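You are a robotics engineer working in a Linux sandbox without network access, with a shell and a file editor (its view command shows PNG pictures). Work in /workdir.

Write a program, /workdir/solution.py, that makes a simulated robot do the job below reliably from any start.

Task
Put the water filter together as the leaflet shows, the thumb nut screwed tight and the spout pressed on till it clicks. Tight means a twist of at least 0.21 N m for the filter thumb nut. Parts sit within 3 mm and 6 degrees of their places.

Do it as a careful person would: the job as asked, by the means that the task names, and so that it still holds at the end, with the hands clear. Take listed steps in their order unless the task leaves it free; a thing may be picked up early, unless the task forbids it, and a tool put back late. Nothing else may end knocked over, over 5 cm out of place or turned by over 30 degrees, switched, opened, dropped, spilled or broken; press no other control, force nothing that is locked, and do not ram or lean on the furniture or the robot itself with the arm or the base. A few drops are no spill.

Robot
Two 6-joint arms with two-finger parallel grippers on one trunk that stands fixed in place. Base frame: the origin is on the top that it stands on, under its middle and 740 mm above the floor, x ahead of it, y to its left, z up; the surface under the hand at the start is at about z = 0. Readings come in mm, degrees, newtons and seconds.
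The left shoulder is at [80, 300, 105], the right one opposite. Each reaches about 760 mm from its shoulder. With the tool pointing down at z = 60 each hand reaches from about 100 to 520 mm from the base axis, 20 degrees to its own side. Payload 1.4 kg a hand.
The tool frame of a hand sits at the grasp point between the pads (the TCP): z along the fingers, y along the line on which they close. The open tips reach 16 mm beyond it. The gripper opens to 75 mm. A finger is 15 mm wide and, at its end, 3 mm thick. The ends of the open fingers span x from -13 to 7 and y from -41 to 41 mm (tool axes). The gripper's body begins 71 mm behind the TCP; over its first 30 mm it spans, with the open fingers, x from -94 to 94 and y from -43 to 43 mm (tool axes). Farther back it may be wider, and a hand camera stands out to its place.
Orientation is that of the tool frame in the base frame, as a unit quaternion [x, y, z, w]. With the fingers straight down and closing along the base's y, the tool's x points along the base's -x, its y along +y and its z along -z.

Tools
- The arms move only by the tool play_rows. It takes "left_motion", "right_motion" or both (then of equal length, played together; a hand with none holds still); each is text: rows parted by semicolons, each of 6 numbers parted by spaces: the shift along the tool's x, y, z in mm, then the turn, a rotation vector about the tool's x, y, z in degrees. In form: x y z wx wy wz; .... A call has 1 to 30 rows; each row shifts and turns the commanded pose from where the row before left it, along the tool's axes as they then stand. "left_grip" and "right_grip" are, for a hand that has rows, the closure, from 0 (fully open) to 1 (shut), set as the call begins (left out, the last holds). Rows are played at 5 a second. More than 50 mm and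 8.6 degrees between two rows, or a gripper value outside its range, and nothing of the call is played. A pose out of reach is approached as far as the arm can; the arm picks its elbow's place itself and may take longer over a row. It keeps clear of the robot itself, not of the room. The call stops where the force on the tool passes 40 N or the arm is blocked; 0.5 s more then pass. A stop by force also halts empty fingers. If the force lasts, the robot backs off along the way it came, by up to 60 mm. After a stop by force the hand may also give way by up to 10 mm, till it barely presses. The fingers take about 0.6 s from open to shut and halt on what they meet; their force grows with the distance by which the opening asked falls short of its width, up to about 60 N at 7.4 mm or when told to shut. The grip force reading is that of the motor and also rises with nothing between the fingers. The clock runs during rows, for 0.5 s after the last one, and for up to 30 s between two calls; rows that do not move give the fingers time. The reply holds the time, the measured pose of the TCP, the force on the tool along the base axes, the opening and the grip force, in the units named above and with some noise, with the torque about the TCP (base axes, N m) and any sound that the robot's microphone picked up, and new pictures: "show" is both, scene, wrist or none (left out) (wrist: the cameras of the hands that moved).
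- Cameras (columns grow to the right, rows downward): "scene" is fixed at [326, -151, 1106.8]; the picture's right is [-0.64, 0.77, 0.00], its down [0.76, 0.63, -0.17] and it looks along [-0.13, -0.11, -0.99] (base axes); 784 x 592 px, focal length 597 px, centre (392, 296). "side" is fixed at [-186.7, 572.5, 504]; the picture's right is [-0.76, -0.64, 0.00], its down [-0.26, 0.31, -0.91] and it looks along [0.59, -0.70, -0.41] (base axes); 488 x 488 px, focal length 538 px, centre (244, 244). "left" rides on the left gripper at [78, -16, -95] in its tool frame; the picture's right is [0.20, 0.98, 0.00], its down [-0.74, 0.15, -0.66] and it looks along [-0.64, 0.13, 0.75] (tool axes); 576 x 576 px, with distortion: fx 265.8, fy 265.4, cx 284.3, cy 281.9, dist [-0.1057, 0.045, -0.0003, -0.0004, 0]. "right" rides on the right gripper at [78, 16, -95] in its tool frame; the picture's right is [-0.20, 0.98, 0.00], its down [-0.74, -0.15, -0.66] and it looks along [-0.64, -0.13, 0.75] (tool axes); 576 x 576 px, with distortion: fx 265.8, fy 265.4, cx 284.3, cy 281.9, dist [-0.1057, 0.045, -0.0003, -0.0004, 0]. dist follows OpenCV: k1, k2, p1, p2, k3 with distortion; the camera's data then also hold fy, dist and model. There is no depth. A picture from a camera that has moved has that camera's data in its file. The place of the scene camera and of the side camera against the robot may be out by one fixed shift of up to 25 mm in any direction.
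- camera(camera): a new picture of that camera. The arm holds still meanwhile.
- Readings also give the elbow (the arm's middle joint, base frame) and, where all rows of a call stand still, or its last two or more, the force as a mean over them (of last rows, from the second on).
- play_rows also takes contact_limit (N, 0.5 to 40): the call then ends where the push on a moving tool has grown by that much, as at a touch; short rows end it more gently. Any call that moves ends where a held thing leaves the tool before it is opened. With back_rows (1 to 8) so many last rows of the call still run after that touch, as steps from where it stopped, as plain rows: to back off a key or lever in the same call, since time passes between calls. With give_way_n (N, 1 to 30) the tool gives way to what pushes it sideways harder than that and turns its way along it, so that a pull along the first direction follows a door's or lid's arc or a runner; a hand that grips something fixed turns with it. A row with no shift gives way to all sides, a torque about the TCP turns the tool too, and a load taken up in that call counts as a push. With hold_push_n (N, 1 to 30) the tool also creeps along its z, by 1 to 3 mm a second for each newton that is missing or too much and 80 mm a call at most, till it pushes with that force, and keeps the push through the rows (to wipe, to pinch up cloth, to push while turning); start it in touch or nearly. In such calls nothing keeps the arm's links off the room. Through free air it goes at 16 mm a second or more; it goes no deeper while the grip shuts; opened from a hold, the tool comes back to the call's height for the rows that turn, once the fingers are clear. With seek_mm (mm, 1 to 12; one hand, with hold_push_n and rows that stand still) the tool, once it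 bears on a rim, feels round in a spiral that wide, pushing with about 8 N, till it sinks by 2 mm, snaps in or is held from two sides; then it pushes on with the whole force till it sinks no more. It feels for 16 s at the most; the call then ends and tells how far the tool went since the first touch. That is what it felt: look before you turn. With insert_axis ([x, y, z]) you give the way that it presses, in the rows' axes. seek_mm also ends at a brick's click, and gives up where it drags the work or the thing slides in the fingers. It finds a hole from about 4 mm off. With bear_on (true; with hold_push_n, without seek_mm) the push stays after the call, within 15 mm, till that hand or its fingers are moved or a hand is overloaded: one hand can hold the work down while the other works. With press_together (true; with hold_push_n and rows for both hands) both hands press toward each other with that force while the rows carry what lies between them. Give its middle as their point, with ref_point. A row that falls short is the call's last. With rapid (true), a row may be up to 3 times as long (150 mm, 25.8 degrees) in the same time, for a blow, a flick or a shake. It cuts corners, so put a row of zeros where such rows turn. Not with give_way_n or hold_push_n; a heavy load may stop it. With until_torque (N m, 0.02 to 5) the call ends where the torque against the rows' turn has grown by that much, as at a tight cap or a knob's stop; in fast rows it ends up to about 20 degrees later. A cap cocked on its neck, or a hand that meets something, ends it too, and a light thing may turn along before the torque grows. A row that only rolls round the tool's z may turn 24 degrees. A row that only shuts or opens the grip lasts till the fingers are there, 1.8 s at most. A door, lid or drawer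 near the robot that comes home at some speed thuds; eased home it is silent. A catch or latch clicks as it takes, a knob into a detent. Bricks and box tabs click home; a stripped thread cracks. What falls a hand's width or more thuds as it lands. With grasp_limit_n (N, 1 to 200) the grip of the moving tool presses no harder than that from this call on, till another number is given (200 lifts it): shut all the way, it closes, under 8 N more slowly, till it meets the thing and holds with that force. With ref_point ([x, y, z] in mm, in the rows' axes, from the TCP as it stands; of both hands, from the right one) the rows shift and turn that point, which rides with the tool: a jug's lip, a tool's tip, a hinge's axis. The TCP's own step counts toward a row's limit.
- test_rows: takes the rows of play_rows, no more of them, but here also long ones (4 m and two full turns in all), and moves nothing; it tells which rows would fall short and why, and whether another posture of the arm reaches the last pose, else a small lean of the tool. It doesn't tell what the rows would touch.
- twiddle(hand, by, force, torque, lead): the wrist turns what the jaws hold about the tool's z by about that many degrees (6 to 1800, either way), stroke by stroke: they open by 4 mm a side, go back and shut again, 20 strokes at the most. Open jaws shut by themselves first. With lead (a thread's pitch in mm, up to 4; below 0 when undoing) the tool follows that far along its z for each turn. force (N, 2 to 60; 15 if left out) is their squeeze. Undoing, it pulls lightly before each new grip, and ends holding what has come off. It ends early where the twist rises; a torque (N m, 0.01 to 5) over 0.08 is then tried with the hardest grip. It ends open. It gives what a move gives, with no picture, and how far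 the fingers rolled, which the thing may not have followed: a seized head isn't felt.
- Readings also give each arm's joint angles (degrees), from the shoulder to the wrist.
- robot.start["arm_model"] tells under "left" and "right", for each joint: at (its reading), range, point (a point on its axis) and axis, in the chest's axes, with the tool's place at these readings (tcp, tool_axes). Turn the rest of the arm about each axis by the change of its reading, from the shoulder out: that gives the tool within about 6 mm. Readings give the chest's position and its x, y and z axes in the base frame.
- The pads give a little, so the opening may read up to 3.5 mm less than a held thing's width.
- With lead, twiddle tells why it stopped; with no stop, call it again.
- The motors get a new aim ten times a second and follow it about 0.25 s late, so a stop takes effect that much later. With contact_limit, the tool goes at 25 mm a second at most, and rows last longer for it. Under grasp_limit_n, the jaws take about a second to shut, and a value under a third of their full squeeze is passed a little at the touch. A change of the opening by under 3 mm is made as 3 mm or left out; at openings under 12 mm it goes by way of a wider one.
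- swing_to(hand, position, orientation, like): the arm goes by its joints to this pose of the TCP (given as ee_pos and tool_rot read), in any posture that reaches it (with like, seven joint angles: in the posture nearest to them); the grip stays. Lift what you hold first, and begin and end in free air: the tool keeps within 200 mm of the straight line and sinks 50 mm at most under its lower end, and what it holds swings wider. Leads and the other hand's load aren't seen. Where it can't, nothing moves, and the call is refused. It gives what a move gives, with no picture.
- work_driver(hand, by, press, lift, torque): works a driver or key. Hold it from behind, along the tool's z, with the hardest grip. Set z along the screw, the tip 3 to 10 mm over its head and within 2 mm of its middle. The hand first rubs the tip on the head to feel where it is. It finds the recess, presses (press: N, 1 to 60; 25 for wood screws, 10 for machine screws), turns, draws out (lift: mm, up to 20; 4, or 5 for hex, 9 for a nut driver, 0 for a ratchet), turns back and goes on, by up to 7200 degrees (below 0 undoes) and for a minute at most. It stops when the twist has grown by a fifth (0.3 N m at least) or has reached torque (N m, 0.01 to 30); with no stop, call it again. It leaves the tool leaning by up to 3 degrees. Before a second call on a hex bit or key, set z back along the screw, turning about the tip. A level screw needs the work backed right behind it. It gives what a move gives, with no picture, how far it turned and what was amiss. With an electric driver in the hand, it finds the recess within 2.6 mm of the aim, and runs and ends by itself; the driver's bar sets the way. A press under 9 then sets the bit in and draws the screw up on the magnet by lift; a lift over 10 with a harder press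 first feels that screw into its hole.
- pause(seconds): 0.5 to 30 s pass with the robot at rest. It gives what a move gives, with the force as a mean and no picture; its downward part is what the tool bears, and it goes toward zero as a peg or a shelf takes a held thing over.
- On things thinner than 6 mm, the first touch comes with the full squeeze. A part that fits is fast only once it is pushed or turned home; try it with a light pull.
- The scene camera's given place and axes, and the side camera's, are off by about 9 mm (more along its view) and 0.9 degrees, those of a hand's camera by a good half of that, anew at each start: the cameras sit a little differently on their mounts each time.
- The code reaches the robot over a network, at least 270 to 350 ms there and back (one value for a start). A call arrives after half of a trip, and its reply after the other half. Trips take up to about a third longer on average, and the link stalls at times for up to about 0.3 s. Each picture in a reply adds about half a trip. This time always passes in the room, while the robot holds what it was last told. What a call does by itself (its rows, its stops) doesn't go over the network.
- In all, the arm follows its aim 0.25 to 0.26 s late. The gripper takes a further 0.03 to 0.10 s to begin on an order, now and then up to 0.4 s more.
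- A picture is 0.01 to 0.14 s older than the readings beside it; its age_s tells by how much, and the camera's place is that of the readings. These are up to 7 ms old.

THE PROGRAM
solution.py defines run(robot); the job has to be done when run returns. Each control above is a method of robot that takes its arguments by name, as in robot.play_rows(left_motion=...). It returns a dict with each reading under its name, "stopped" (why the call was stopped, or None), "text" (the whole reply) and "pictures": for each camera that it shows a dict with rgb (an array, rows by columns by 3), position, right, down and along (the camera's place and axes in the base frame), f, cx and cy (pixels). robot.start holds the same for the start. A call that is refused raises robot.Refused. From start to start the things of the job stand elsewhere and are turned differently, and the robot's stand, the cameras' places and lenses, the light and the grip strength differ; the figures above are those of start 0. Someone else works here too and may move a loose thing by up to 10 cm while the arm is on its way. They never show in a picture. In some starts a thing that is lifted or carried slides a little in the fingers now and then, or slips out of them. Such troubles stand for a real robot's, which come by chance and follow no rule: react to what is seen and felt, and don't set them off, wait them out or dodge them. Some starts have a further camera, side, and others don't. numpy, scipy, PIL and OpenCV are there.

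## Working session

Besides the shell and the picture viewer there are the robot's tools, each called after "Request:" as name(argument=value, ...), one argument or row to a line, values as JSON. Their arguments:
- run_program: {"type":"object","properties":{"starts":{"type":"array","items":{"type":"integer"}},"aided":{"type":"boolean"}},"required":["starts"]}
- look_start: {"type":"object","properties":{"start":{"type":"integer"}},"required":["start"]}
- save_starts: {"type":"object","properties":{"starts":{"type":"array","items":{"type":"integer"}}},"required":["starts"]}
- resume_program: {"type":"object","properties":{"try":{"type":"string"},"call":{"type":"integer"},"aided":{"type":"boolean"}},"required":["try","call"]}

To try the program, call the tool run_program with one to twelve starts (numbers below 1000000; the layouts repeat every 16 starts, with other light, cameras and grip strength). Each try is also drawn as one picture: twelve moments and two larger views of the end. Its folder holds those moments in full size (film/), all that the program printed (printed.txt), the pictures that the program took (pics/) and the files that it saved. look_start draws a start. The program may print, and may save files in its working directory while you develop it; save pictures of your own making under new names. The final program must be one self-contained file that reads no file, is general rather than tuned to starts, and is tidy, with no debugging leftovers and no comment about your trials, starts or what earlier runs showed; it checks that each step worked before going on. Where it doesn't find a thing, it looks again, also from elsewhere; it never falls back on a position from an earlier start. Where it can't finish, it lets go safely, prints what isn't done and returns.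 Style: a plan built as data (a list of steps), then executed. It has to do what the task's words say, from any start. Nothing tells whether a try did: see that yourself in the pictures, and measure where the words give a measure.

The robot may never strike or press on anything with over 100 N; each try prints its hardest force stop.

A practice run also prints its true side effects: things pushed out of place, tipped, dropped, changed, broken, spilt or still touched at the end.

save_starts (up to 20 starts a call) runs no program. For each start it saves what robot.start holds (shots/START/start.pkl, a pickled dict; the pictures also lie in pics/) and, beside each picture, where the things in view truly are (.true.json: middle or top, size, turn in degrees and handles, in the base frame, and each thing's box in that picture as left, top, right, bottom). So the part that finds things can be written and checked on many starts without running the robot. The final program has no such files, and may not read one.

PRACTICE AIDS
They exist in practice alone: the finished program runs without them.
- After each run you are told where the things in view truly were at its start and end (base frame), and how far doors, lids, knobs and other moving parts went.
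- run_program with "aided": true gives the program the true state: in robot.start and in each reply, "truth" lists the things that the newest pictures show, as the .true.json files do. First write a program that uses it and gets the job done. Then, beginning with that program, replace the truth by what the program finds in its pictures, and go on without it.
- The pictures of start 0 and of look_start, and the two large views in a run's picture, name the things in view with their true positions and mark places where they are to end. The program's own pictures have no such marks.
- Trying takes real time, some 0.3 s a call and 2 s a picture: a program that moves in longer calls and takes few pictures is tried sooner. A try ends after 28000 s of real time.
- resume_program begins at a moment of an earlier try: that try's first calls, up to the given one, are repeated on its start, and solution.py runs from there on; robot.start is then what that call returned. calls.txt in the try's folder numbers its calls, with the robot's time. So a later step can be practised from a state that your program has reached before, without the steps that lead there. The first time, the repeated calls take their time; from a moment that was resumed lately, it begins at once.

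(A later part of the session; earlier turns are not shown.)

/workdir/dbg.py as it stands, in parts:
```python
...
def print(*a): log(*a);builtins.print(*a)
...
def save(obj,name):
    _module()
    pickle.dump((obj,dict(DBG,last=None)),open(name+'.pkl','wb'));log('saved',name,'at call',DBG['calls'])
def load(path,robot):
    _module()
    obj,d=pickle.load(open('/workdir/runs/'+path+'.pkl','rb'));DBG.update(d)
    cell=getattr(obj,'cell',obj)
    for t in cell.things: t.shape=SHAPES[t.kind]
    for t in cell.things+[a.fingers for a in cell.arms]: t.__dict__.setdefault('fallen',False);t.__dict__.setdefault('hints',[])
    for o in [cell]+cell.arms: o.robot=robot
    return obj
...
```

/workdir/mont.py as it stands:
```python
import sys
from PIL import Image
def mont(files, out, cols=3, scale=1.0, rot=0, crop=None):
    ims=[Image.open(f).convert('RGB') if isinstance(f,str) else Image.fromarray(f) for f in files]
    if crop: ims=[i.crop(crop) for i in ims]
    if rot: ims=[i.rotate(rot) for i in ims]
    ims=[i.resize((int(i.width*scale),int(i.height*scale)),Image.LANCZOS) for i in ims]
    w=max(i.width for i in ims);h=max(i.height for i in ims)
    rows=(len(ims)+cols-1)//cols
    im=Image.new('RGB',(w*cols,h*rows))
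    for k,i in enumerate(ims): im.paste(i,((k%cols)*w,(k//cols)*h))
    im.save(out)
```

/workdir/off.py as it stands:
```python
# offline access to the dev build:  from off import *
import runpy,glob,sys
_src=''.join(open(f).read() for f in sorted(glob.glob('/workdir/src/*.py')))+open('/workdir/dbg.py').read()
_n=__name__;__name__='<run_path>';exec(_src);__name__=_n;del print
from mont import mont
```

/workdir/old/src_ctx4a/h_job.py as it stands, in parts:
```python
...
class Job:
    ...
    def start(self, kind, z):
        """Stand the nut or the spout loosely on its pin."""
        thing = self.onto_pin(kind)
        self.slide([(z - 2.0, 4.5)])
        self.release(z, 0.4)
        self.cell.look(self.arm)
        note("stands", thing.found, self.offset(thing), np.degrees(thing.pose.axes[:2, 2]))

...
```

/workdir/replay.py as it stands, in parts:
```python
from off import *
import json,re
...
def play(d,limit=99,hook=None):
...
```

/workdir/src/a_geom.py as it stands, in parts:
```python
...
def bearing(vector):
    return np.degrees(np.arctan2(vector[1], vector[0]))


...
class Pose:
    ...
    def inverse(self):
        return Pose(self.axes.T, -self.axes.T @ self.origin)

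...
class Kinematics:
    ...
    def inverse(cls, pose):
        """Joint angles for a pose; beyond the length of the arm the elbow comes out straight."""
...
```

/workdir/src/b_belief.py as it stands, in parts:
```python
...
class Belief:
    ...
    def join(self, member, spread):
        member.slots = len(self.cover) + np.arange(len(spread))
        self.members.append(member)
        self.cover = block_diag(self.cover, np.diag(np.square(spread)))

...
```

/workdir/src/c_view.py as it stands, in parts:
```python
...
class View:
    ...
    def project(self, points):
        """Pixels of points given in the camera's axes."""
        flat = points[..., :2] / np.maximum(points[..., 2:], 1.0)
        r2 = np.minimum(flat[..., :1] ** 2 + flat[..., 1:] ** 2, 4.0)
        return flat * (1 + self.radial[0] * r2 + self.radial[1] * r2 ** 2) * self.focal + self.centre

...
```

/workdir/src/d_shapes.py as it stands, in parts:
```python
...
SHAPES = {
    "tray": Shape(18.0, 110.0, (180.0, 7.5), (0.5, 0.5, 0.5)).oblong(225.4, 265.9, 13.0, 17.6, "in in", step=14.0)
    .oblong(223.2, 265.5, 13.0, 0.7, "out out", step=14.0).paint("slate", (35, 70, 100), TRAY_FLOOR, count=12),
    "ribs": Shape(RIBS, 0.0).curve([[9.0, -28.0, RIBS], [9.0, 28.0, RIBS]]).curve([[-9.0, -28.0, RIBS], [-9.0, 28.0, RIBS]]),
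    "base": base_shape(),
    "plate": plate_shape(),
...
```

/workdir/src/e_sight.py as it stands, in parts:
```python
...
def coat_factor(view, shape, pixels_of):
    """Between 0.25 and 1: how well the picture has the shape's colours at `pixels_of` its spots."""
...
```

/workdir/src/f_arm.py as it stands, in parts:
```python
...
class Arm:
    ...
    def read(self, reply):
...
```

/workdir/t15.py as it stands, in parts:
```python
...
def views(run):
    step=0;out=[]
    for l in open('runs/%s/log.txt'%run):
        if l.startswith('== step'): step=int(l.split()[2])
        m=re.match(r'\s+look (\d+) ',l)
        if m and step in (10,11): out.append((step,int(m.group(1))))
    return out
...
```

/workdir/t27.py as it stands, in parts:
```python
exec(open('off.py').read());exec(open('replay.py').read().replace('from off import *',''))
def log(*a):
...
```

```bash
cd /workdir; head -50 runs/031_start38/log.txt | cut -c1-200; sed -n '/== step 10/,$p' runs/031_start42/log.txt | cut -c1-200 | head -70
```

```text
== step 0 find the parts call 0 t 0 cpu 0
   spotted tray 0.43 [270.2 149.7   0. ] 12
   spotted lid 0.78 [265.3 105.6   6. ] 0
   spotted nut 0.76 [211.8  44.    6. ] -0
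   spotted ring 0.61 [186.  141.7  13. ] -0
   look 0 c8 l jump [ 0.1 -3.6  2.6 -1.5  0.1  0.6] 
   look 1 c12 r jump [ -8.6  11.2 -15.5  -0.3   1.5   4.6] TR5 li7 nu7 ri8
   spotted tray 0.48 [266.1 101.2  -0. ] 110
   spotted spout 0.43 [347.1  72.7   6. ] 173
   look 2 c16 r jump [-4.9 -2.8  6.5  0.   0.7  1.1] TR5 li8 nu7 ri10
   spotted base 0.52 [ 351.6 -202.6   -0. ] -117
   spotted sleeve 0.43 [332.  186.4   6. ] 0
   look 3 c19 r jump [-0.9 -0.6  3.7 -0.1 -0.9 -1.4] nu8 sp8
   look 4 c21 r jump [-1.8 -2.1  1.6 -0.3  0.  -0. ] TR2 li9 nu7 ri9 tr9 sp7 sl7
   look 5 c23 r jump [-0.1 -1.3  1.4 -0.1  0.  -0.2] TR3 li9 nu9 ri10 tr9 sl4
   look 6 c27 r jump [-2.7 -0.1  2.   0.1  0.  -0.2] tr6 li8 nu6 ri10 tr8 sp7 sl7
   look 7 c30 r jump [ 0.4 -0.5 -0.  -0.2 -0.1  0.3] TR4 li10 nu5 ri9 tr10 sp7 sl7
   look 8 c32 r jump [ 0.2  0.1  0.2  0.1  0.  -0.1] TR4 li8 nu9 ri9 tr8 SP4 sl7
   look 9 c36 r jump [-0.6 -0.1  0.4 -0.1 -0.1  0. ] tr6 li10 nu6 ri10 tr8 sp7 ba8 sl8
   look 10 c40 r jump [-0.3 -0.3 -0.4 -0.1  0.1 -0.1] TR5 li9 nu9 ri10 tr7 sl8
   look 11 c44 r jump [ 0.5 -0.2  0.  -0.1 -0.1 -0.1] TR3 li9 nu9 ri10 tr10 sp7 sl9
   look 12 c47 r jump [ 0.2 -0.4  0.2  0.  -0.1 -0.1] TR2 li9 nu9 ri9 tr10 sp6 sl8
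   look 13 c50 r jump [ 0.2  0.4  0.1  0.  -0.1  0. ] TR3 li8 nu8 ri10 tr7 sl7
   look 14 c54 r jump [ 0.2 -0.   0.1 -0.  -0.  -0.1] tr6 li9 nu8 ri10 tr10 sp6 ba8 sl9
   look 15 c58 r jump [-0.3  0.2  0.2  0.  -0.   0.1] TR4 li8 ri10 tr8
   look 16 c61 r jump [ 0.1 -0.1  0.4  0.1 -0.1 -0.1] TR4 li9 nu9 ri10 tr10 sp7 sl9
   look 17 c66 r jump [-0.1  0.  -0.4 -0.1  0.   0. ] TR4 li8 nu9 ri9 tr9 sp7 sl9
   look 18 c70 r jump [-0.5  0.  -0.4 -0.   0.1 -0. ] tr7 li9 nu8 ri10 tr9 sp6 ba8 sl9
   look 19 c75 r jump [ 0.4 -0.3  0.3  0.  -0.  -0.1] TR4 li10 nu9 ri10 tr7 SP3 sl7
   look 20 c79 r jump [-0.1 -0.1 -0.1 -0.   0.   0. ] TR4 li9 nu6 ri10 tr9 sp7 sl9
   spotted nut 0.53 [221.   12.2   6. ] -0
   look 21 c84 l jump [ 1.1  2.6  2.2  1.3 -0.2 -2.4] TR3 li10 NU6 ri6 tr5 sp7 SL5
   look 22 c87 l jump [-5.1 -1.6  2.8 -0.2 -2.5 -0.6] TR4 li9 nu9 ri7 tr8 sp7 ba5 sl8
   look 23 c93 r jump [ 0.5 -0.3 -0.1 -0.   0.   0.1] TR4 li9 nu7 ri10 tr7 sp6 sl9
   look 24 c97 r jump [ 0.6 -0.4 -0.  -0.1 -0.1 -0.1] tr6 li9 nu7 ri10 tr9 sp7 ba8 sl9
   look 25 c101 l jump [ 1.   1.   0.1  0.7 -0.5 -0.6] TR2 li9 ri9 tr8 sp8 sl6
   look 26 c104 l jump [-1.5  0.1  0.3  0.4 -0.5 -0.2] TR5 li10 nu10 ri9 tr8 sp7 sl7
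   look 27 c110 r jump [ 0.2 -0.4  0.8  0.1 -0.1 -0. ] TR3 li7 ri9 tr9 sl8
   look 28 c113 r jump [ 0.1 -0.1  0.1  0.  -0.   0.1] TR4 li9 nu9 ri10 tr10 sp8 ba8 sl5
   look 29 c119 l jump [-2.   0.1 -0.4  0.2 -0.2 -0.3] TR5 li9 nu9 ri9 tr7 sp7 sl7
   look 30 c122 l jump [ 0.6  0.8 -0.5  0.2 -0.  -0.2] TR3 li10 tr8 sp7 sl8
   look 31 c125 l jump [ 0.  0.  0. -0. -0.  0.] 
   look 32 c129 r jump [-0.4 -0.3 -0.5 -0.   0.2 -0.1] nu9 sp8 ba6
   look 33 c132 r jump [-0.  -0.7 -0.3 -0.   0.1 -0. ] ba6
   look 34 c135 r jump [-0.2 -0.2 -0.3  0.   0.1  0.1] ba6
STOPPED 0 Trouble('the disc is nowhere to be seen')
saved fail at call 135
== step 10 set the thumb nut on the rod call 210 t 559 cpu 45
   choose nut [-16.3 -16.3 -16.3  -8.9   7.4   7.5   7.    6.5]
   look 72 c212 r jump [ 1.1 -0.7 -0.6 -0.1 -0.1 -0.1] tr9 nu8 sp7
   look 73 c214 r jump [-0.2  0.2 -0.2  0.   0.   0.1] tr8 nu7 sp8
   at [-0.1 -0.6  1.1  1.3  0.6 -3.4]
   gap 31.1
  ! 219 play_rows ['stopped in row 5 (right hand): the held thing left the tool; the commanded pose is now the measured one']
set the thumb nut on the rod: the right arm was stopped (stopped in row 5 (right hand): the held thing left the tool; the commanded pose is now the measured one)
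   spotted nut 0.82 [205.   82.1  22.5] -99
   look 74 c224 r jump [-0.5  0.3 -0.4 -0.   0.1  0.1] tr8 sp8
   look 75 c226 r jump [-0.  -0.4 -0.3 -0.1  0.  -0. ] tr10 nu8
   look 76 c230 r jump [-0.   0.2  0.2  0.1 -0.   0. ] ba7 tr10 nu7 sp9
   choose nut [  7.1  -8.7   7.  -10.2   6.   -4.3   5.  -19.5 -10.    6.6  -9.    5.7  -8.2  -6.2 -12.4 -36.2]
   look 77 c235 l jump [-1.   0.2 -0.2 -0.3 -0.3 -0.3] tr10 sp7
   look 78 c236 l jump [-0.4  0.2 -0.1 -0.1 -0.1 -0.1] tr10 nu7 sp7
   look 79 c238 l jump [-0.4 -0.8 -0.7 -0.1  0.2  0. ] tr9 sp8
   look 80 c239 l jump [ 0. -0. -0. -0. -0.  0.] tr10 NU5 sp8
set the thumb nut on the rod: the nut is not where it was
   spotted nut 0.82 [205.2  81.1  22. ] -99
   look 81 c246 r jump [ 0.4  0.  -0.4 -0.1  0.  -0.1] tr9 sp9
   look 82 c248 r jump [-0.3 -0.4 -0.3 -0.1  0.1  0. ] tr10 nu8
   look 83 c252 r jump [ 0.   0.6  0.5  0.2 -0.1 -0.1] ba7 tr9 nu7 sp8
   choose nut [  5.8 -10.3   7.   -3.4   6.   -4.8   5.   -3.2  -9.9   6.6  -9.    5.7  -8.1  -5.8 -12.4 -36.2]
   look 84 c257 l jump [ 0.2  0.3 -0.3 -0.   0.  -0.1] tr10 nu6 sp9
   look 85 c259 l jump [ 0.4 -0.3 -0.  -0.1 -0.1 -0. ] tr9 nu8 sp8
   at [-0.2  0.6 -0.6  0.3  0.2 -0. ]
   gap 31.1
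   look 86 c263 l jump [ 0.1  0.3 -0.1  0.1 -0.   0.1] tr9 nu8 sp8
   in hand [-0.1 -0.  -1.3 -0.2 -0.6 -0.2] [ -2.9 -57.1]
   look 87 c265 l jump [-1.7 -1.   0.9 -0.2  0.1 -0.1] tr10 li9 mi6 nu9 sl4
   to 172.0 c266 [ -0.4  -0.3 173.5] sd [0.8 0.4 0.5] tilt [-0.7 -0.4] F [1.8 0.7 1.5]
   look 88 c267 l jump [ 0.8  0.5 -0.4  0.1 -0.   0.1] tr8 li7 mi6 re9 di6 nu8 sl6
   to settled c268 [  0.4   0.1 168.1] sd [0.7 0.3 0.5] tilt [-0.   0.1] F [-0.5  0.6  1.1]
   to 157.3 c269 [  2.6  -0.4 163.1] sd [0.8 0.4 0.6] tilt [-2.   0.3] F [3.2 0.7 2.9]
   to 169.08108533052211 c270 [ -1.7   0.2 163.8] sd [0.8 0.5 0.7] tilt [ 0.5 -0.2] F [-1.7  0.2 -2.4]
   look 89 c271 l jump [ 0.6  0.2 -1.   0.1  0.   0.1] tr9 li5 mi8 re8 di7 nu7 sl6
   to 157.3 c272 [  2.8   0.  162. ] sd [0.8 0.4 0.5] tilt [-1.7  0.6] F [3.6 0.6 1.6]
   to 167.96931055363515 c273 [ -0.3   0.  166.7] sd [0.8 0.4 0.6] tilt [0.7 0.5] F [-4.6 -0.2 -3.4]
   look 90 c274 l jump [ 0.1  0.  -0.  -0.  -0.   0. ] tr8 li7 mi7 re8 di8 nu8 sl6
   to 157.3 c275 [  4.3   0.1 162.1] sd [0.8 0.4 0.6] tilt [-2.3  0.5] F [ 3.6 -0.5  2.5]
   to 168.06740597430564 c276 [ -0.7   0.3 166.8] sd [0.8 0.4 0.6] tilt [1.1 0.4] F [-3.7  1.1 -1.8]
   look 91 c277 l jump [-0.1 -0.1 -0.1  0.   0.  -0. ] tr8 li7 mi7 re8 di7 nu8 sl6
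   to 157.3 c278 [  0.8  -0.1 162. ] sd [0.8 0.3 0.5] tilt [0.1 0.6] F [ 2.6 -0.2  1.9]
   to 168.04658210301665 c279 [  0.4  -0.2 165.3] sd [0.8 0.4 0.6] tilt [-0.3  0.7] F [ 2.3 -0.2 -1.8]
   look 92 c280 l jump [ 0.1  0.  -0.6  0.1  0.   0. ] tr9 LI5 mi8 re7 di7 nu8 sl6
   to 157.3 c281 [  2.3   1.1 161.3] sd [0.8 0.4 0.5] tilt [-1.7 -0.8] F [4.5 0.5 2.4]
   to 167.34482114971934 c282 [ -0.5  -0.2 165.6] sd [0.8 0.4 0.6] tilt [0.5 0.3] F [-2.   0.  -3.4]
   look 93 c283 l jump [ 0.4 -0.1  0.4 -0.  -0.1  0. ] tr9 li8 mi8 re9 di8 nu9 sl7
   to 157.3 c284 [  3.1  -1.3 161.7] sd [0.8 0.3 0.6] tilt [-1.7  0.3] F [ 4.1 -0.1  1.9]
   to 167.72835395336065 c285 [  0.9  -0.1 169.1] sd [0.8 0.4 0.6] tilt [ 0.5 -0.9] F [-3.3 -0.  -2.7]
   look 94 c286 l jump [ 0.2  0.   0.3 -0.  -0.  -0. ] tr9 LI5 mi8 re8 di8 nu9 sl5
   to 157.3 c287 [  2.2   0.2 161.4] sd [0.7 0.4 0.4] tilt [ 1.2 -0.6] F [-3.8  1.4  0.1]
   to 167.36676391781498 c288 [ -1.9  -0.5 162.9] sd [0.7 0.4 0.5] tilt [ 1.8 -0. ] F [ 2.1  1.1 -2.3]
   look 95 c289 l jump [-0.   0.1 -0.3  0.1 -0.  -0. ] tr8 li6 mi8 re7 di8 nu8 sl7
   to 157.3 c290 [  0.1  -0.5 162. ] sd [0.7 0.3 0.5] tilt [ 0.6 -0.2] F [ 4.8 -0.2  2.6]
   look 96 c291 l jump [-0.1 -0.2  0.4 -0.1  0.  -0. ] tr8 li6 mi8 re8 di7 nu8 sl7
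set the thumb nut on the rod: the nut has missed its pin
   look 97 c295 l jump [ 0.5  0.4  0.3 -0.   0.   0.1] tr9 li6 mi7 RE6 di8 nu8 sl5
   to 172.0 c296 [ -0.4  -0.3 171.7] sd [0.8 0.4 0.5] tilt [0.2 0.8] F [2.3 0.2 1.7]
   look 98 c297 l jump [ 0.2  0.2 -0.4  0.1 -0.   0. ] tr9 LI6 mi8 re8 di8 nu9 sl6
   to 157.3 c298 [  2.5  -0.1 162.5] sd [0.7 0.3 0.6] tilt [-2.5  0.9] F [ 2.6 -0.1  2.5]
   to 168.51692122057543 c299 [  1.5  -0.4 171. ] sd [0.8 0.4 0.6] tilt [-0.7  0.8] F [-3.8 -0.1 -1.7]
   look 99 c300 l jump [ 0.3 -0.  -0.1 -0.   0.   0. ] tr9 li6 mi7 re8 di8 nu9 sl7
   to 157.3 c301 [  2.4   0.2 162.2] sd [0.7 0.3 0.6] tilt [-2.5  0.9] F [ 4.3 -0.2  2.9]
   to 168.18109611451746 c302 [  0.4  -0.1 167.5] sd [0.8 0.4 0.6] tilt [-0.3  0.8] F [-3.  -0.3 -2.6]
   look 100 c303 l jump [ 0.1  0.1 -0.1  0.  -0.   0. ] tr9 li6 mi8 re7 di8 nu9 sl7
   to 157.3 c304 [  1.2   0.2 161.5] sd [0.7 0.3 0.3] tilt [0.3 0.8] F [-2.6 -0.1  0.8]
   to 167.551307687814 c305 [  0.9   0.1 164.2] sd [0.7 0.4 0.4] tilt [0.  0.8] F [ 1.9  0.3 -2. ]
   look 101 c306 l jump [-0.1 -0.  -0.2  0.   0.  -0. ] tr9 li6 mi9 re8 di8 nu9 sl7
   to 157.3 c307 [  0.3   0.  161.6] sd [0.7 0.3 0.3] tilt [0.4 0.8] F [3.4 0.6 1.9]
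```

```bash
cd /workdir && cat crop.py; ls runs/031_start38/pics | head; python3 -c "
from PIL import Image
import glob
fs=[glob.glob('runs/031_start42/o%03d*'%n)[0] for n in (75,76,84,85,86,88)]
im=Image.new('RGB',(600*3,1000))
for i,f in enumerate(fs): im.paste(Image.open(f).convert('RGB').crop((276,450,876,950)),(600*(i%3),500*(i//3)))
im.save('v/a.png')
fs=sorted(glob.glob('runs/031_start38/pics/*scene.png'))
im=Image.new('RGB',(784*2,592))
for i,f in enumerate(fs[:2]): im.paste(Image.open(f).convert('RGB'),(784*i,0))
im.save('v/b.png')"
```

```text
import sys,glob,cv2,numpy as np
def crops(items,out='v/a.png',box=(376,476,776,876),cols=4,scale=1.0):
    ims=[]
    for run,n in items:
        p=glob.glob('/workdir/runs/%s/o%03d_*.jpg'%(run,n))[0]
        im=cv2.imread(p)[box[1]:box[3],box[0]:box[2]]
        im=cv2.resize(im,None,fx=scale,fy=scale,interpolation=cv2.INTER_CUBIC if scale>1 else cv2.INTER_AREA)
        cv2.putText(im,'%s %d'%(run,n),(4,16),0,.5,(0,0,255),1);ims.append(im)
    while len(ims)%cols: ims.append(ims[0]*0)
    cv2.imwrite(out,np.vstack([np.hstack(ims[i:i+cols]) for i in range(0,len(ims),cols)]))
000_left.json
000_left.png
000_right.json
000_right.png
000_scene.json
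000_scene.png
000_side.json
000_side.png
007_scene.json
007_scene.png
```

View /workdir/v/a.png

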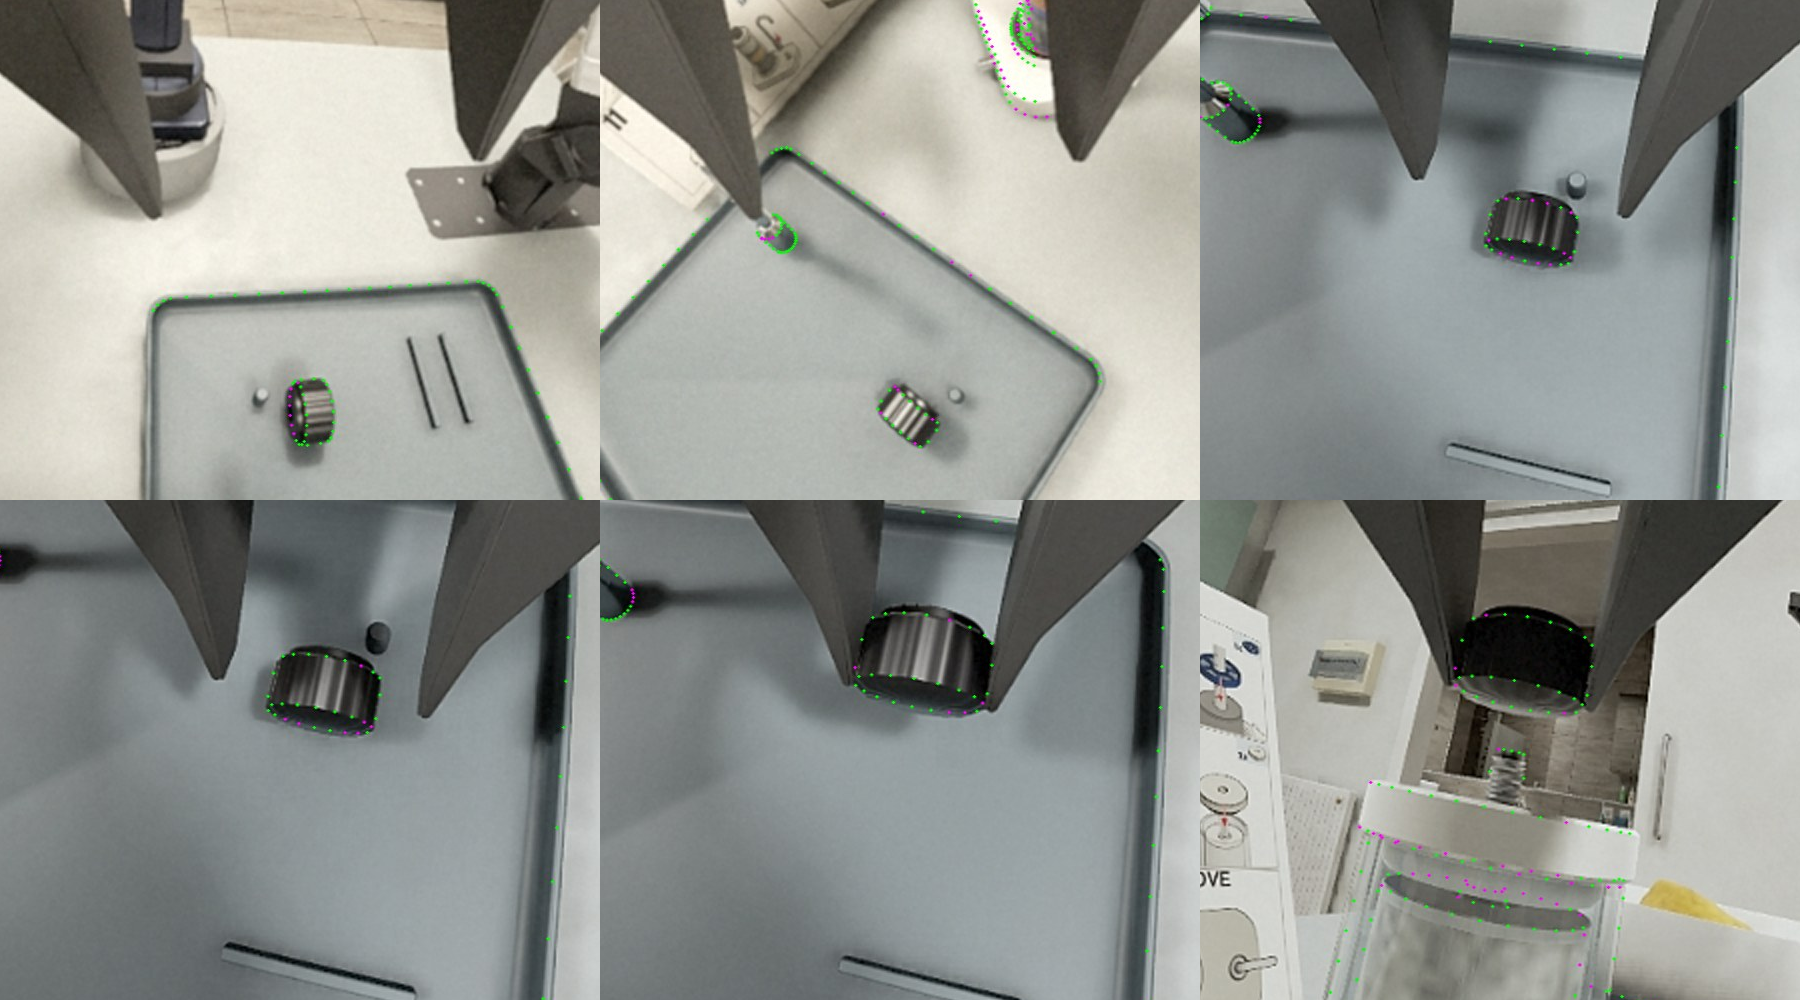

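View /workdir/v/b.png

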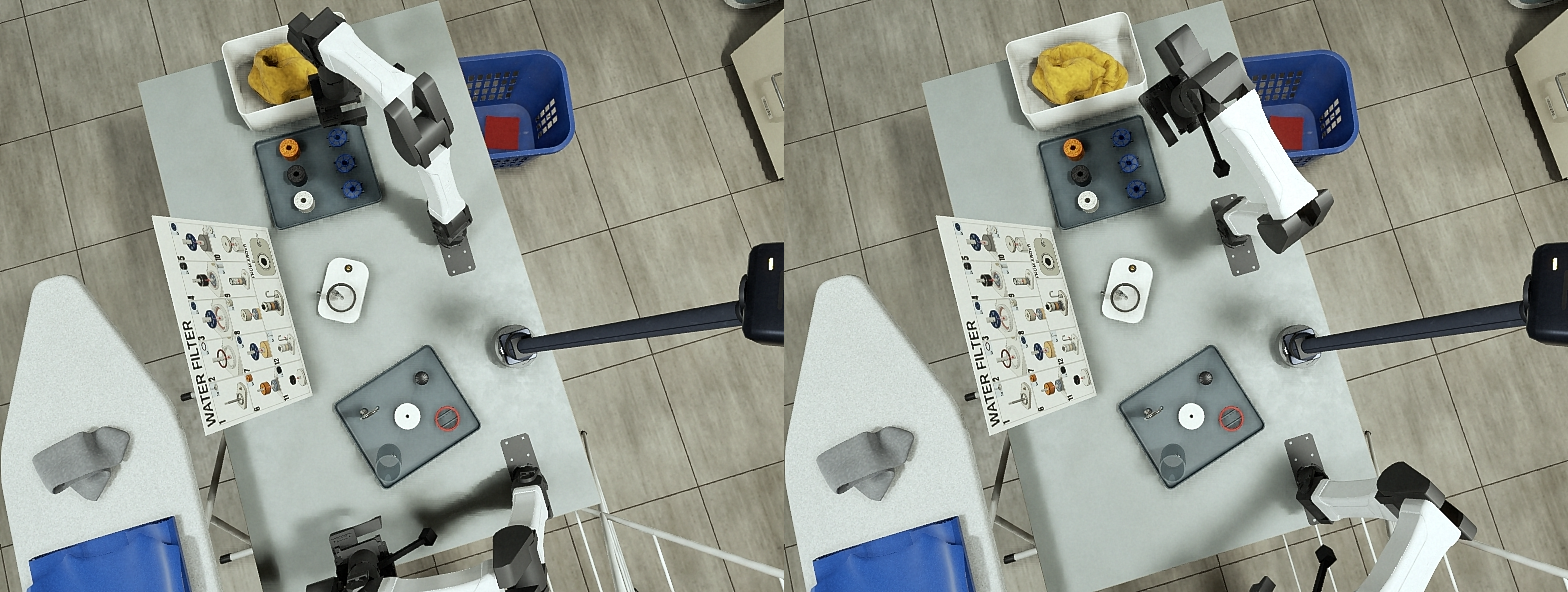

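```bash
cd /workdir && export OMP_NUM_THREADS=1 && cat > t32.py <<'EOF'
exec(open('off.py').read());exec(open('replay.py').read().replace('from off import *',''))
def log(*a): pass
_s=sightings
def sightings(views,shape,posture,*a):
    f=_s(views,shape,posture,*a)
    for k in('tray','base'):
        if shape is SHAPES[k] and k not in done:
            done.add(k);v=views[0]
            cf=lambda p:coat_factor(v,shape,lambda s:v.project(v.eye.inverse()(p(s)))[None])[0]
            builtins.print('   ',k,[('%.2f c%.2f'%(s,cf(p)),*np.round(p.origin[:2]).astype(int).tolist(),round(bearing(p.axes[:,0]))) for s,p in f[:4]])
    return f
for r in sys.argv[1:]:
    done=set();builtins.print(r);c=play(r,1);builtins.print('    unseen',[t.kind for t in c.unseen])
EOF
python3 t32.py $(cd runs; ls -d 031_*|grep -v start34) 2>&1 | cut -c1-250
```

```text
031_start32
    tray [('0.78 c1.00', 327, -545, 89), ('0.62 c0.75', 300, 67, 91), ('0.47 c1.00', 306, -565, -1), ('0.42 c1.00', 304, -565, 179)]
    base [('0.76 c1.00', 337, -232, -57), ('0.53 c1.00', 337, -231, 123), ('0.45 c0.94', 336, -232, -139), ('0.43 c1.00', 338, -231, -24)]
    unseen ['sleeve', 'spout']
031_start33
    tray [('0.76 c1.00', 319, 142, 98), ('0.65 c1.00', 335, -478, 91), ('0.54 c1.00', 357, -496, -179), ('0.53 c1.00', 357, -496, 1)]
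    base [('0.89 c1.00', 339, -211, 96), ('0.56 c1.00', 339, -208, -83), ('0.45 c0.93', 342, -213, 11), ('0.44 c1.00', 342, -208, 162)]
    unseen ['sleeve', 'spout']
031_start35
    tray [('0.82 c1.00', 338, -222, 91), ('0.79 c1.00', 294, 398, 104), ('0.61 c1.00', 279, 394, 104), ('0.43 c0.98', 356, -241, 1)]
    base [('0.42 c1.00', 345, 94, 179), ('0.31 c0.93', 345, 94, 4), ('0.27 c1.00', 507, 63, -98), ('0.25 c1.00', 511, 149, 90)]
    unseen ['sleeve', 'spout']
031_start36
    tray [('0.84 c1.00', 199, 66, 106), ('0.29 c1.00', 226, 51, 19), ('0.20 c1.00', 211, 9, 102), ('0.19 c1.00', 186, 19, 127)]
    base [('0.68 c1.00', 234, -265, -4), ('0.48 c1.00', 235, -265, -37), ('0.42 c0.88', 240, -266, -180), ('0.37 c0.98', 238, -265, 60)]
    unseen ['tray', 'disc', 'disc', 'disc', 'carbon cartridge', 'resin cartridge', 'mineral cartridge', 'sleeve', 'spout']
031_start37
    tray [('0.78 c1.00', 304, 137, 98), ('0.72 c0.93', 286, 121, 8), ('0.64 c1.00', 312, -487, 90), ('0.54 c1.00', 291, -506, 0)]
    base [('0.80 c1.00', 311, -252, -21), ('0.50 c0.93', 314, -253, 159), ('0.44 c1.00', 310, -252, -51), ('0.39 c0.95', 310, -252, 91)]
    unseen ['sleeve', 'spout']
031_start38
    tray []
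    base []
    unseen ['tray', 'tray', 'base', 'ring', 'disc', 'disc', 'disc', 'carbon cartridge', 'resin cartridge', 'mineral cartridge', 'lid', 'nut', 'sleeve', 'spout']
031_start39
    tray [('0.72 c1.00', 324, -236, 90), ('0.61 c0.86', 309, 388, 83), ('0.56 c1.00', 344, -259, 180), ('0.56 c1.00', 344, -259, -1)]
    base [('0.75 c1.00', 255, 90, 78), ('0.53 c1.00', 255, 91, -102), ('0.41 c0.92', 255, 90, 11), ('0.38 c0.94', 256, 89, 140)]
    unseen ['ring', 'lid', 'sleeve', 'spout']
031_start40
    tray [('0.86 c1.00', 310, 68, 86), ('0.84 c1.00', 329, -536, 91), ('0.69 c1.00', 309, -516, 1), ('0.61 c1.00', 309, -545, 1)]
    base [('0.74 c1.00', 350, -217, -90), ('0.49 c0.99', 350, -217, 92), ('0.42 c1.00', 350, -216, 171), ('0.35 c0.82', 350, -216, 5)]
    unseen ['sleeve', 'spout']
031_start41
    tray [('0.84 c1.00', 233, 107, 99), ('0.24 c0.91', 217, 125, 8), ('0.22 c1.00', 235, 107, 177), ('0.20 c0.95', 254, 131, 9)]
    base [('0.68 c1.00', 297, -241, 84), ('0.43 c0.90', 297, -238, -90), ('0.42 c1.00', 297, -240, -53), ('0.37 c0.94', 297, -240, 138)]
    unseen ['tray', 'disc', 'disc', 'disc', 'carbon cartridge', 'resin cartridge', 'mineral cartridge', 'sleeve', 'spout']
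031_start42
    tray [('0.74 c1.00', 294, 71, 86), ('0.63 c1.00', 302, -516, 89), ('0.55 c1.00', 322, -534, -1), ('0.55 c1.00', 322, -534, 179)]
    base [('0.85 c1.00', 285, -220, -43), ('0.46 c0.97', 285, -218, 41), ('0.40 c0.76', 289, -222, 136), ('0.39 c0.82', 282, -220, -134)]
    unseen ['sleeve', 'spout']
031_start43
    tray [('0.76 c1.00', 313, 173, 78), ('0.38 c1.00', 255, 177, 78), ('0.33 c0.82', 376, -460, 0), ('0.33 c1.00', 193, 198, 78)]
    base [('0.67 c1.00', 407, -237, 80), ('0.46 c1.00', 407, -237, 118), ('0.39 c0.82', 406, -238, -6), ('0.37 c0.82', 408, -236, -73)]
    unseen ['tray', 'disc', 'disc', 'disc', 'carbon cartridge', 'resin cartridge', 'mineral cartridge', 'sleeve', 'spout']
```

```bash
cd /workdir && python3 - <<'EOF'
import pickle,glob,numpy as np
out=[]
for f in sorted(glob.glob('shots/*/start.pkl'))+sorted(glob.glob('runs/031*/start.pkl')):
    p=pickle.load(open(f,'rb'))['pictures'];s=p['scene']
    out.append('%s f%.0f z%.0f r%.2f/%.2f L%.0f'%(f.split('/')[1][-2:],s['f'],s['position'][2],np.linalg.norm(np.array(s['position'])-[330,-240,0])/s['f'],np.linalg.norm(np.array(s['position'])-[330,-540,0])/s['f'],p['left']['f']))
print(' | '.join(out))
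EOF
grep -n 'shows(' src/*.py
```

```text
0 f597 z1107 r1.86/1.97 L266 | 1 f637 z1022 r1.75/1.93 L266 | 10 f520 z1088 r2.14/2.32 L266 | 11 f813 z1354 r1.70/1.72 L266 | 12 f651 z1040 r1.77/1.96 L266 | 13 f813 z1334 r1.69/1.69 L266 | 14 f654 z1026 r1.60/1.68 L266 | 15 f759 z1342 r1.98/2.18 L266 | 16 f776 z1043 r1.39/1.47 L266 | 17 f609 z1026 r1.83/2.04 L266 | 18 f617 z1090 r1.77/1.83 L266 | 19 f672 z1056 r1.61/1.76 L266 | 2 f633 z1028 r1.78/1.95 L266 | 20 f597 z1103 r1.85/1.91 L266 | 21 f667 z1090 r1.64/1.75 L266 | 22 f618 z1104 r1.80/1.92 L266 | 23 f771 z1317 r1.99/2.20 L266 | 24 f486 z1110 r2.31/2.47 L266 | 25 f692 z1091 r1.58/1.68 L266 | 26 f780 z1036 r1.39/1.53 L266 | 27 f553 z1030 r1.88/1.89 L266 | 28 f576 z1035 r1.96/2.22 L266 | 29 f813 z1403 r1.73/1.76 L266 | 3 f658 z1063 r1.66/1.82 L266 | 30 f489 z1029 r2.28/2.57 L266 | 31 f782 z1331 r1.89/2.08 L266 | 4 f611 z1043 r1.89/1.99 L266 | 5 f636 z1087 r1.71/1.77 L266 | 6 f554 z1102 r2.02/2.18 L266 | 7 f639 z1039 r1.64/1.77 L266 | 8 f658 z1039 r1.73/1.93 L266 | 9 f596 z1050 r1.89/2.10 L266 | 32 f804 z1030 r1.35/1.46 L266 | 33 f516 z1089 r2.12/2.26 L266 | 35 f380 z601 r2.01/2.40 L266 | 36 f611 z1052 r1.89/1.99 L266 | 37 f655 z1081 r1.67/1.80 L266 | 38 f466 z1110 r2.41/2.57 L266 | 39 f768 z1354 r1.98/2.18 L266 | 40 f602 z1072 r1.80/1.83 L266 | 41 f499 z1063 r2.23/2.47 L266 | 42 f598 z1086 r1.82/1.89 L266 | 43 f813 z1318 r1.76/1.80 L266
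src/c_view.py:39:    def shows(self, points):
src/e_sight.py:211:        origins = origins[views[-1].shows(origins)]
```

```bash
cd /workdir && python3 -c "
from PIL import Image
import glob
im=Image.new('RGB',(784*2,592*2))
for i,s in enumerate((35,36,41,43)):
    f=sorted(glob.glob('runs/031_start%d/pics/*scene.png'%s))[1];a=Image.open(f).convert('RGB');print(a.size);a.thumbnail((784,592));im.paste(a,(784*(i%2),592*(i//2)))
im.save('v/b.png')"; for s in 35 36 41 43; do sed -n '1,/== step 1 /p' runs/031_start$s/log.txt | grep -v -E 'spotted (disc|lid|nut|ring|carb|resin|mineral)' | cut -c1-140 | head -32; done
```

```text
(784, 592)
(784, 592)
(784, 592)
(784, 592)
== step 0 find the parts call 0 t 0 cpu 0
   spotted tray 0.82 [ 338.9 -217.6    0. ] 90
   spotted tray 0.79 [296.4 395.    0. ] 104
   spotted base 0.42 [346.1  93.3   0. ] 179
   look 0 c7 r jump [11.1  1.1  9.  -1.3 -3.9  3.9] tr9 di5 di9 di9 re10 ca9 mi9
   look 1 c9 r jump [ 1.5  0.3  0.5 -0.1 -1.  -0.2] tr10 di10 di10 di8 re10 ca9 mi9
   look 2 c12 r jump [ 1.  -2.4 -1.7 -0.4  0.2  0.2] tr10 di10 di10 di10 re10 ca8 mi9
   look 3 c15 l jump [14.2 -5.9  3.8 -2.1 -3.2  1.3] tr10 li9 ri10 NU0
   spotted sleeve 0.61 [372. 449.   6.] -0
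   spotted spout 0.39 [375.2 333.    6. ] -169
   look 4 c18 l jump [ 0.6  0.2  0.6 -0.3 -0.3 -0.2] tr10 li9 ri10 nu9
   look 5 c21 l jump [ 0.6 -0.2  0.5  0.6 -0.1 -0.6] tr10 ba9 li8 ri9 nu8 sl6 sp8
   look 6 c23 l jump [-0.5  0.1  0.5 -0.3 -0.1  0. ] ba8
   est-true 
saved p0 at call 23
== step 1 fit the seal ring call 23 t 101 cpu 19
== step 0 find the parts call 0 t 0 cpu 0
   spotted tray 0.84 [204.1  68.5   0. ] 107
   spotted base 0.68 [ 240.3 -265.1   -0. ] -5
   spotted sleeve 0.61 [292.1 143.2   6. ] 0
   look 0 c8 r jump [-3.6  0.3  4.1  0.3 -1.7 -0.4] tr10 li9 ri10 nu6
   look 1 c12 r jump [ 1.   1.6 -1.   0.3 -0.4  0.8] tr10 li8 ri10 nu6 sl9
   spotted spout 0.43 [318.4  39.    6. ] -165
   look 2 c15 r jump [-0.7 -0.2 -0.5 -0.1  0.1  0.1] tr10 li10 ri9 nu7 sl7
   spotted tray 0.77 [ 281. -540.   -0.] 90
   look 3 c18 r jump [ 0.4 -0.8  0.1  0.   0.   0.2] tr10 li10 ri10 nu6 sl8 sp8
   look 4 c20 r jump [ 0.2  0.2 -0.2  0.   0.1  0.1] tr10 li9 ri10 nu9 sl9 sp7
   look 5 c24 r jump [-1.   0.3  0.7  0.1  0.  -0.1] tr8 li9 ri10 nu6 sl9 sp9
   look 6 c26 r jump [ 2.8  0.4 -0.6  0.4 -0.   0.2] tr10 di10 di10 di9 re10 mi10 ca10
   look 7 c28 r jump [ 0.7 -0.4 -0.2  0.  -0.2  0.1] tr7 di10 di10 di10 re10 mi9 ca9
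   look 8 c31 r jump [ 0.1 -0.   0.2  0.  -0.2 -0.1] tr8 di10 di10 di10 re10 mi10 ca8
   look 9 c34 r jump [ 0.1 -0.3  0.2 -0.   0.  -0. ] tr10 ba8 sp9 tr10 mi10
   est-true 
saved p0 at call 34
== step 1 fit the seal ring call 34 t 144 cpu 22
== step 0 find the parts call 0 t 0 cpu 0
   spotted tray 0.84 [231.7 107.1  -0. ] 99
   spotted base 0.68 [ 299.7 -245.2   -0. ] 83
   spotted sleeve 0.60 [308.5 172.1   6. ] 0
   look 0 c8 r jump [ 1.6 -7.3 -1.2 -0.3  1.2 -4.3] tr9 li9 ri10 nu9
   spotted spout 0.44 [319.7  55.3   6. ] -178
   look 1 c11 r jump [-1.9  1.6  1.3 -0.   0.3 -0.7] tr9 li9 ri10 nu7 sl9
   look 2 c14 r jump [-0.4 -0.3 -0.4 -0.1 -0.   0.1] tr10 li9 ri10 nu5 sl8 sp8
   look 3 c17 r jump [ 0.  -0.6  0.5 -0.  -0.  -0.3] tr10 li9 ri9 nu9 sl9 sp7
   look 4 c21 r jump [-0.2  0.  -0.1  0.  -0.  -0. ] tr9 li9 nu8 sl9 sp6
   look 5 c26 r jump [-0.1  0.3 -0.1 -0.   0.1  0.1] tr10 li10 ri10 nu8 sl8
   look 6 c30 r jump [ 0.3 -0.1 -0.1  0.1 -0.1  0. ] tr9 ba9 li9 ri9 nu6 sl9 sp7
   look 7 c34 r jump [ 0.4 -0.4  0.5  0.1 -0.  -0.2] tr10 li9 ri9 nu7 sl9 sp8
   look 8 c38 r jump [ 0.2  0.1 -0.4 -0.   0.  -0.1] tr9 li10 ri10 nu8 sl9 sp8
   look 9 c42 r jump [-0.3  0.  -0.4 -0.1 -0.   0. ] tr10 li9 ri10 nu7
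   look 10 c45 r jump [-0.4  0.3  0.1  0.1  0.   0. ] tr9 li10 ri10 nu7 sl10 sp7
   look 11 c51 l jump [ 0.7 -5.4  9.2 -1.8 -4.2 -1.1] tr10 li10 nu8 sl9 sp8
   look 12 c54 l jump [ 3.2  2.9 -1.3  0.7  0.1  0.1] tr10 sl9 sp8
   look 13 c57 l jump [-0.1 -0.  -0.  -0.   0.1  0. ] 
   look 14 c61 r jump [-0.5 -0.9 -1.  -0.   0.1  0. ] tr9 ba8 li10 nu9 sp8
   spotted tray 0.36 [ 301.7 -508.7    0. ] -0
   look 15 c64 r jump [ 0.3 -0.1 -0.2 -0.1 -0.  -0. ] ba8 sp9
   look 16 c66 r jump [-0.5  0.1  0.1  0.1  0.1  0. ] tr10 li10 ri9 nu6 sl9 sp8
   look 17 c68 r jump [ 0.7 -0.3 -0.  -0.  -0.1 -0.2] tr10 li9 ri9 nu9 sl9 sp6
   look 18 c72 r jump [ 0.2  0.   0.   0.  -0.1  0. ] tr9 li10 ri9 nu7 sl9 sp7
   spotted tray 0.71 [ 278.6 -489.3    0. ] 90
   look 19 c74 r jump [ 0.1 -0.1 -1.1  0.2 -0.  -0.1] TR9 mi10 ca8
   look 20 c76 r jump [-0.1 -0.3  0.  -0.  -0.1 -0.1] tr10 mi10 ca9 re10 di10
   look 21 c79 r jump [ 0.1 -0.1  0.  -0.  -0.1 -0.1] BA5 tr9 mi10 ca8 di10 re9 di10 di10
   look 22 c82 r jump [ 0.4 -0.4  0.3 -0.1 -0.2  0.1] tr8 ba8 sp9 tr9 mi9
   est-true 
saved p0 at call 82
== step 0 find the parts call 0 t 0 cpu 0
   spotted tray 0.76 [317.  170.8  -0. ] 79
   spotted base 0.67 [ 406.4 -238.9   -0. ] 79
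   spotted sleeve 0.55 [384.9 209.4   6. ] 0
   look 0 c7 l jump [13.5  1.5  5.6  0.3 -2.2  0.7] tr10 li10 ri10 nu9
   spotted spout 0.44 [358.2 100.8   6. ] 170
   look 1 c10 l jump [ 1.4  0.7  1.6  0.1 -0.5 -0.2] tr10 li8 ri10 nu8 sl8
   look 2 c12 l jump [-0.8 -0.2 -0.1  0.1 -0.1 -0.1] tr9 li9 ri10 nu7 sl7 sp8
   look 3 c16 l jump [-0.7  0.1  0.1  0.   0.1 -0. ] tr10 li10 ri10 nu8 sl8 sp9
   look 4 c19 l jump [ 0.5 -0.4  0.2 -0.  -0.1 -0.1] tr10 li9 ri10 nu9 sl9 sp8
   look 5 c25 r jump [ 7.5  3.4  1.8  0.4 -0.8 -0.8] tr10 li9 ri10 nu8
   look 6 c29 r jump [-2.3  0.3  1.2  0.2  0.1  0.1] tr10 li9 ri10 nu8 sl9 sp8
   spotted tray 0.70 [ 339.9 -440.5   -0. ] 90
   look 7 c33 l jump [-0.3 -0.9 -0.1 -0.1  0.  -0.1] tr9 li9 ri9 nu6 sl8 sp9
   look 8 c36 l jump [-0.1  0.4 -0.2  0.1  0.1  0.2] tr9 li10 ri10 nu8 sl9 sp8
   look 9 c39 l jump [ 0.   0.3 -0.1  0.1 -0.   0.1] tr10 li8 ri10 nu8 sl9 sp8
   look 10 c43 r jump [ 2.8 -2.3  1.2  0.5 -0.4  0.1] ba7 tr10 re10 di9 mi10 di10 di10 ca10
   look 11 c45 r jump [ 0.6 -1.   0.4 -0.  -0.3  0.1] ba8 tr10 re10 di10 mi9 di10 di10 ca10
   look 12 c48 r jump [ 0.4 -0.3 -0.2 -0.1 -0.1 -0.2] tr9 re10 di10 mi10 di10 di10 ca9
   look 13 c51 r jump [-1.   0.3 -0.2  0.1  0.2 -0.1] ba8 sp9 tr10 mi10 ca8
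   est-true 
saved p0 at call 51
== step 1 fit the seal ring call 51 t 216 cpu 32
```

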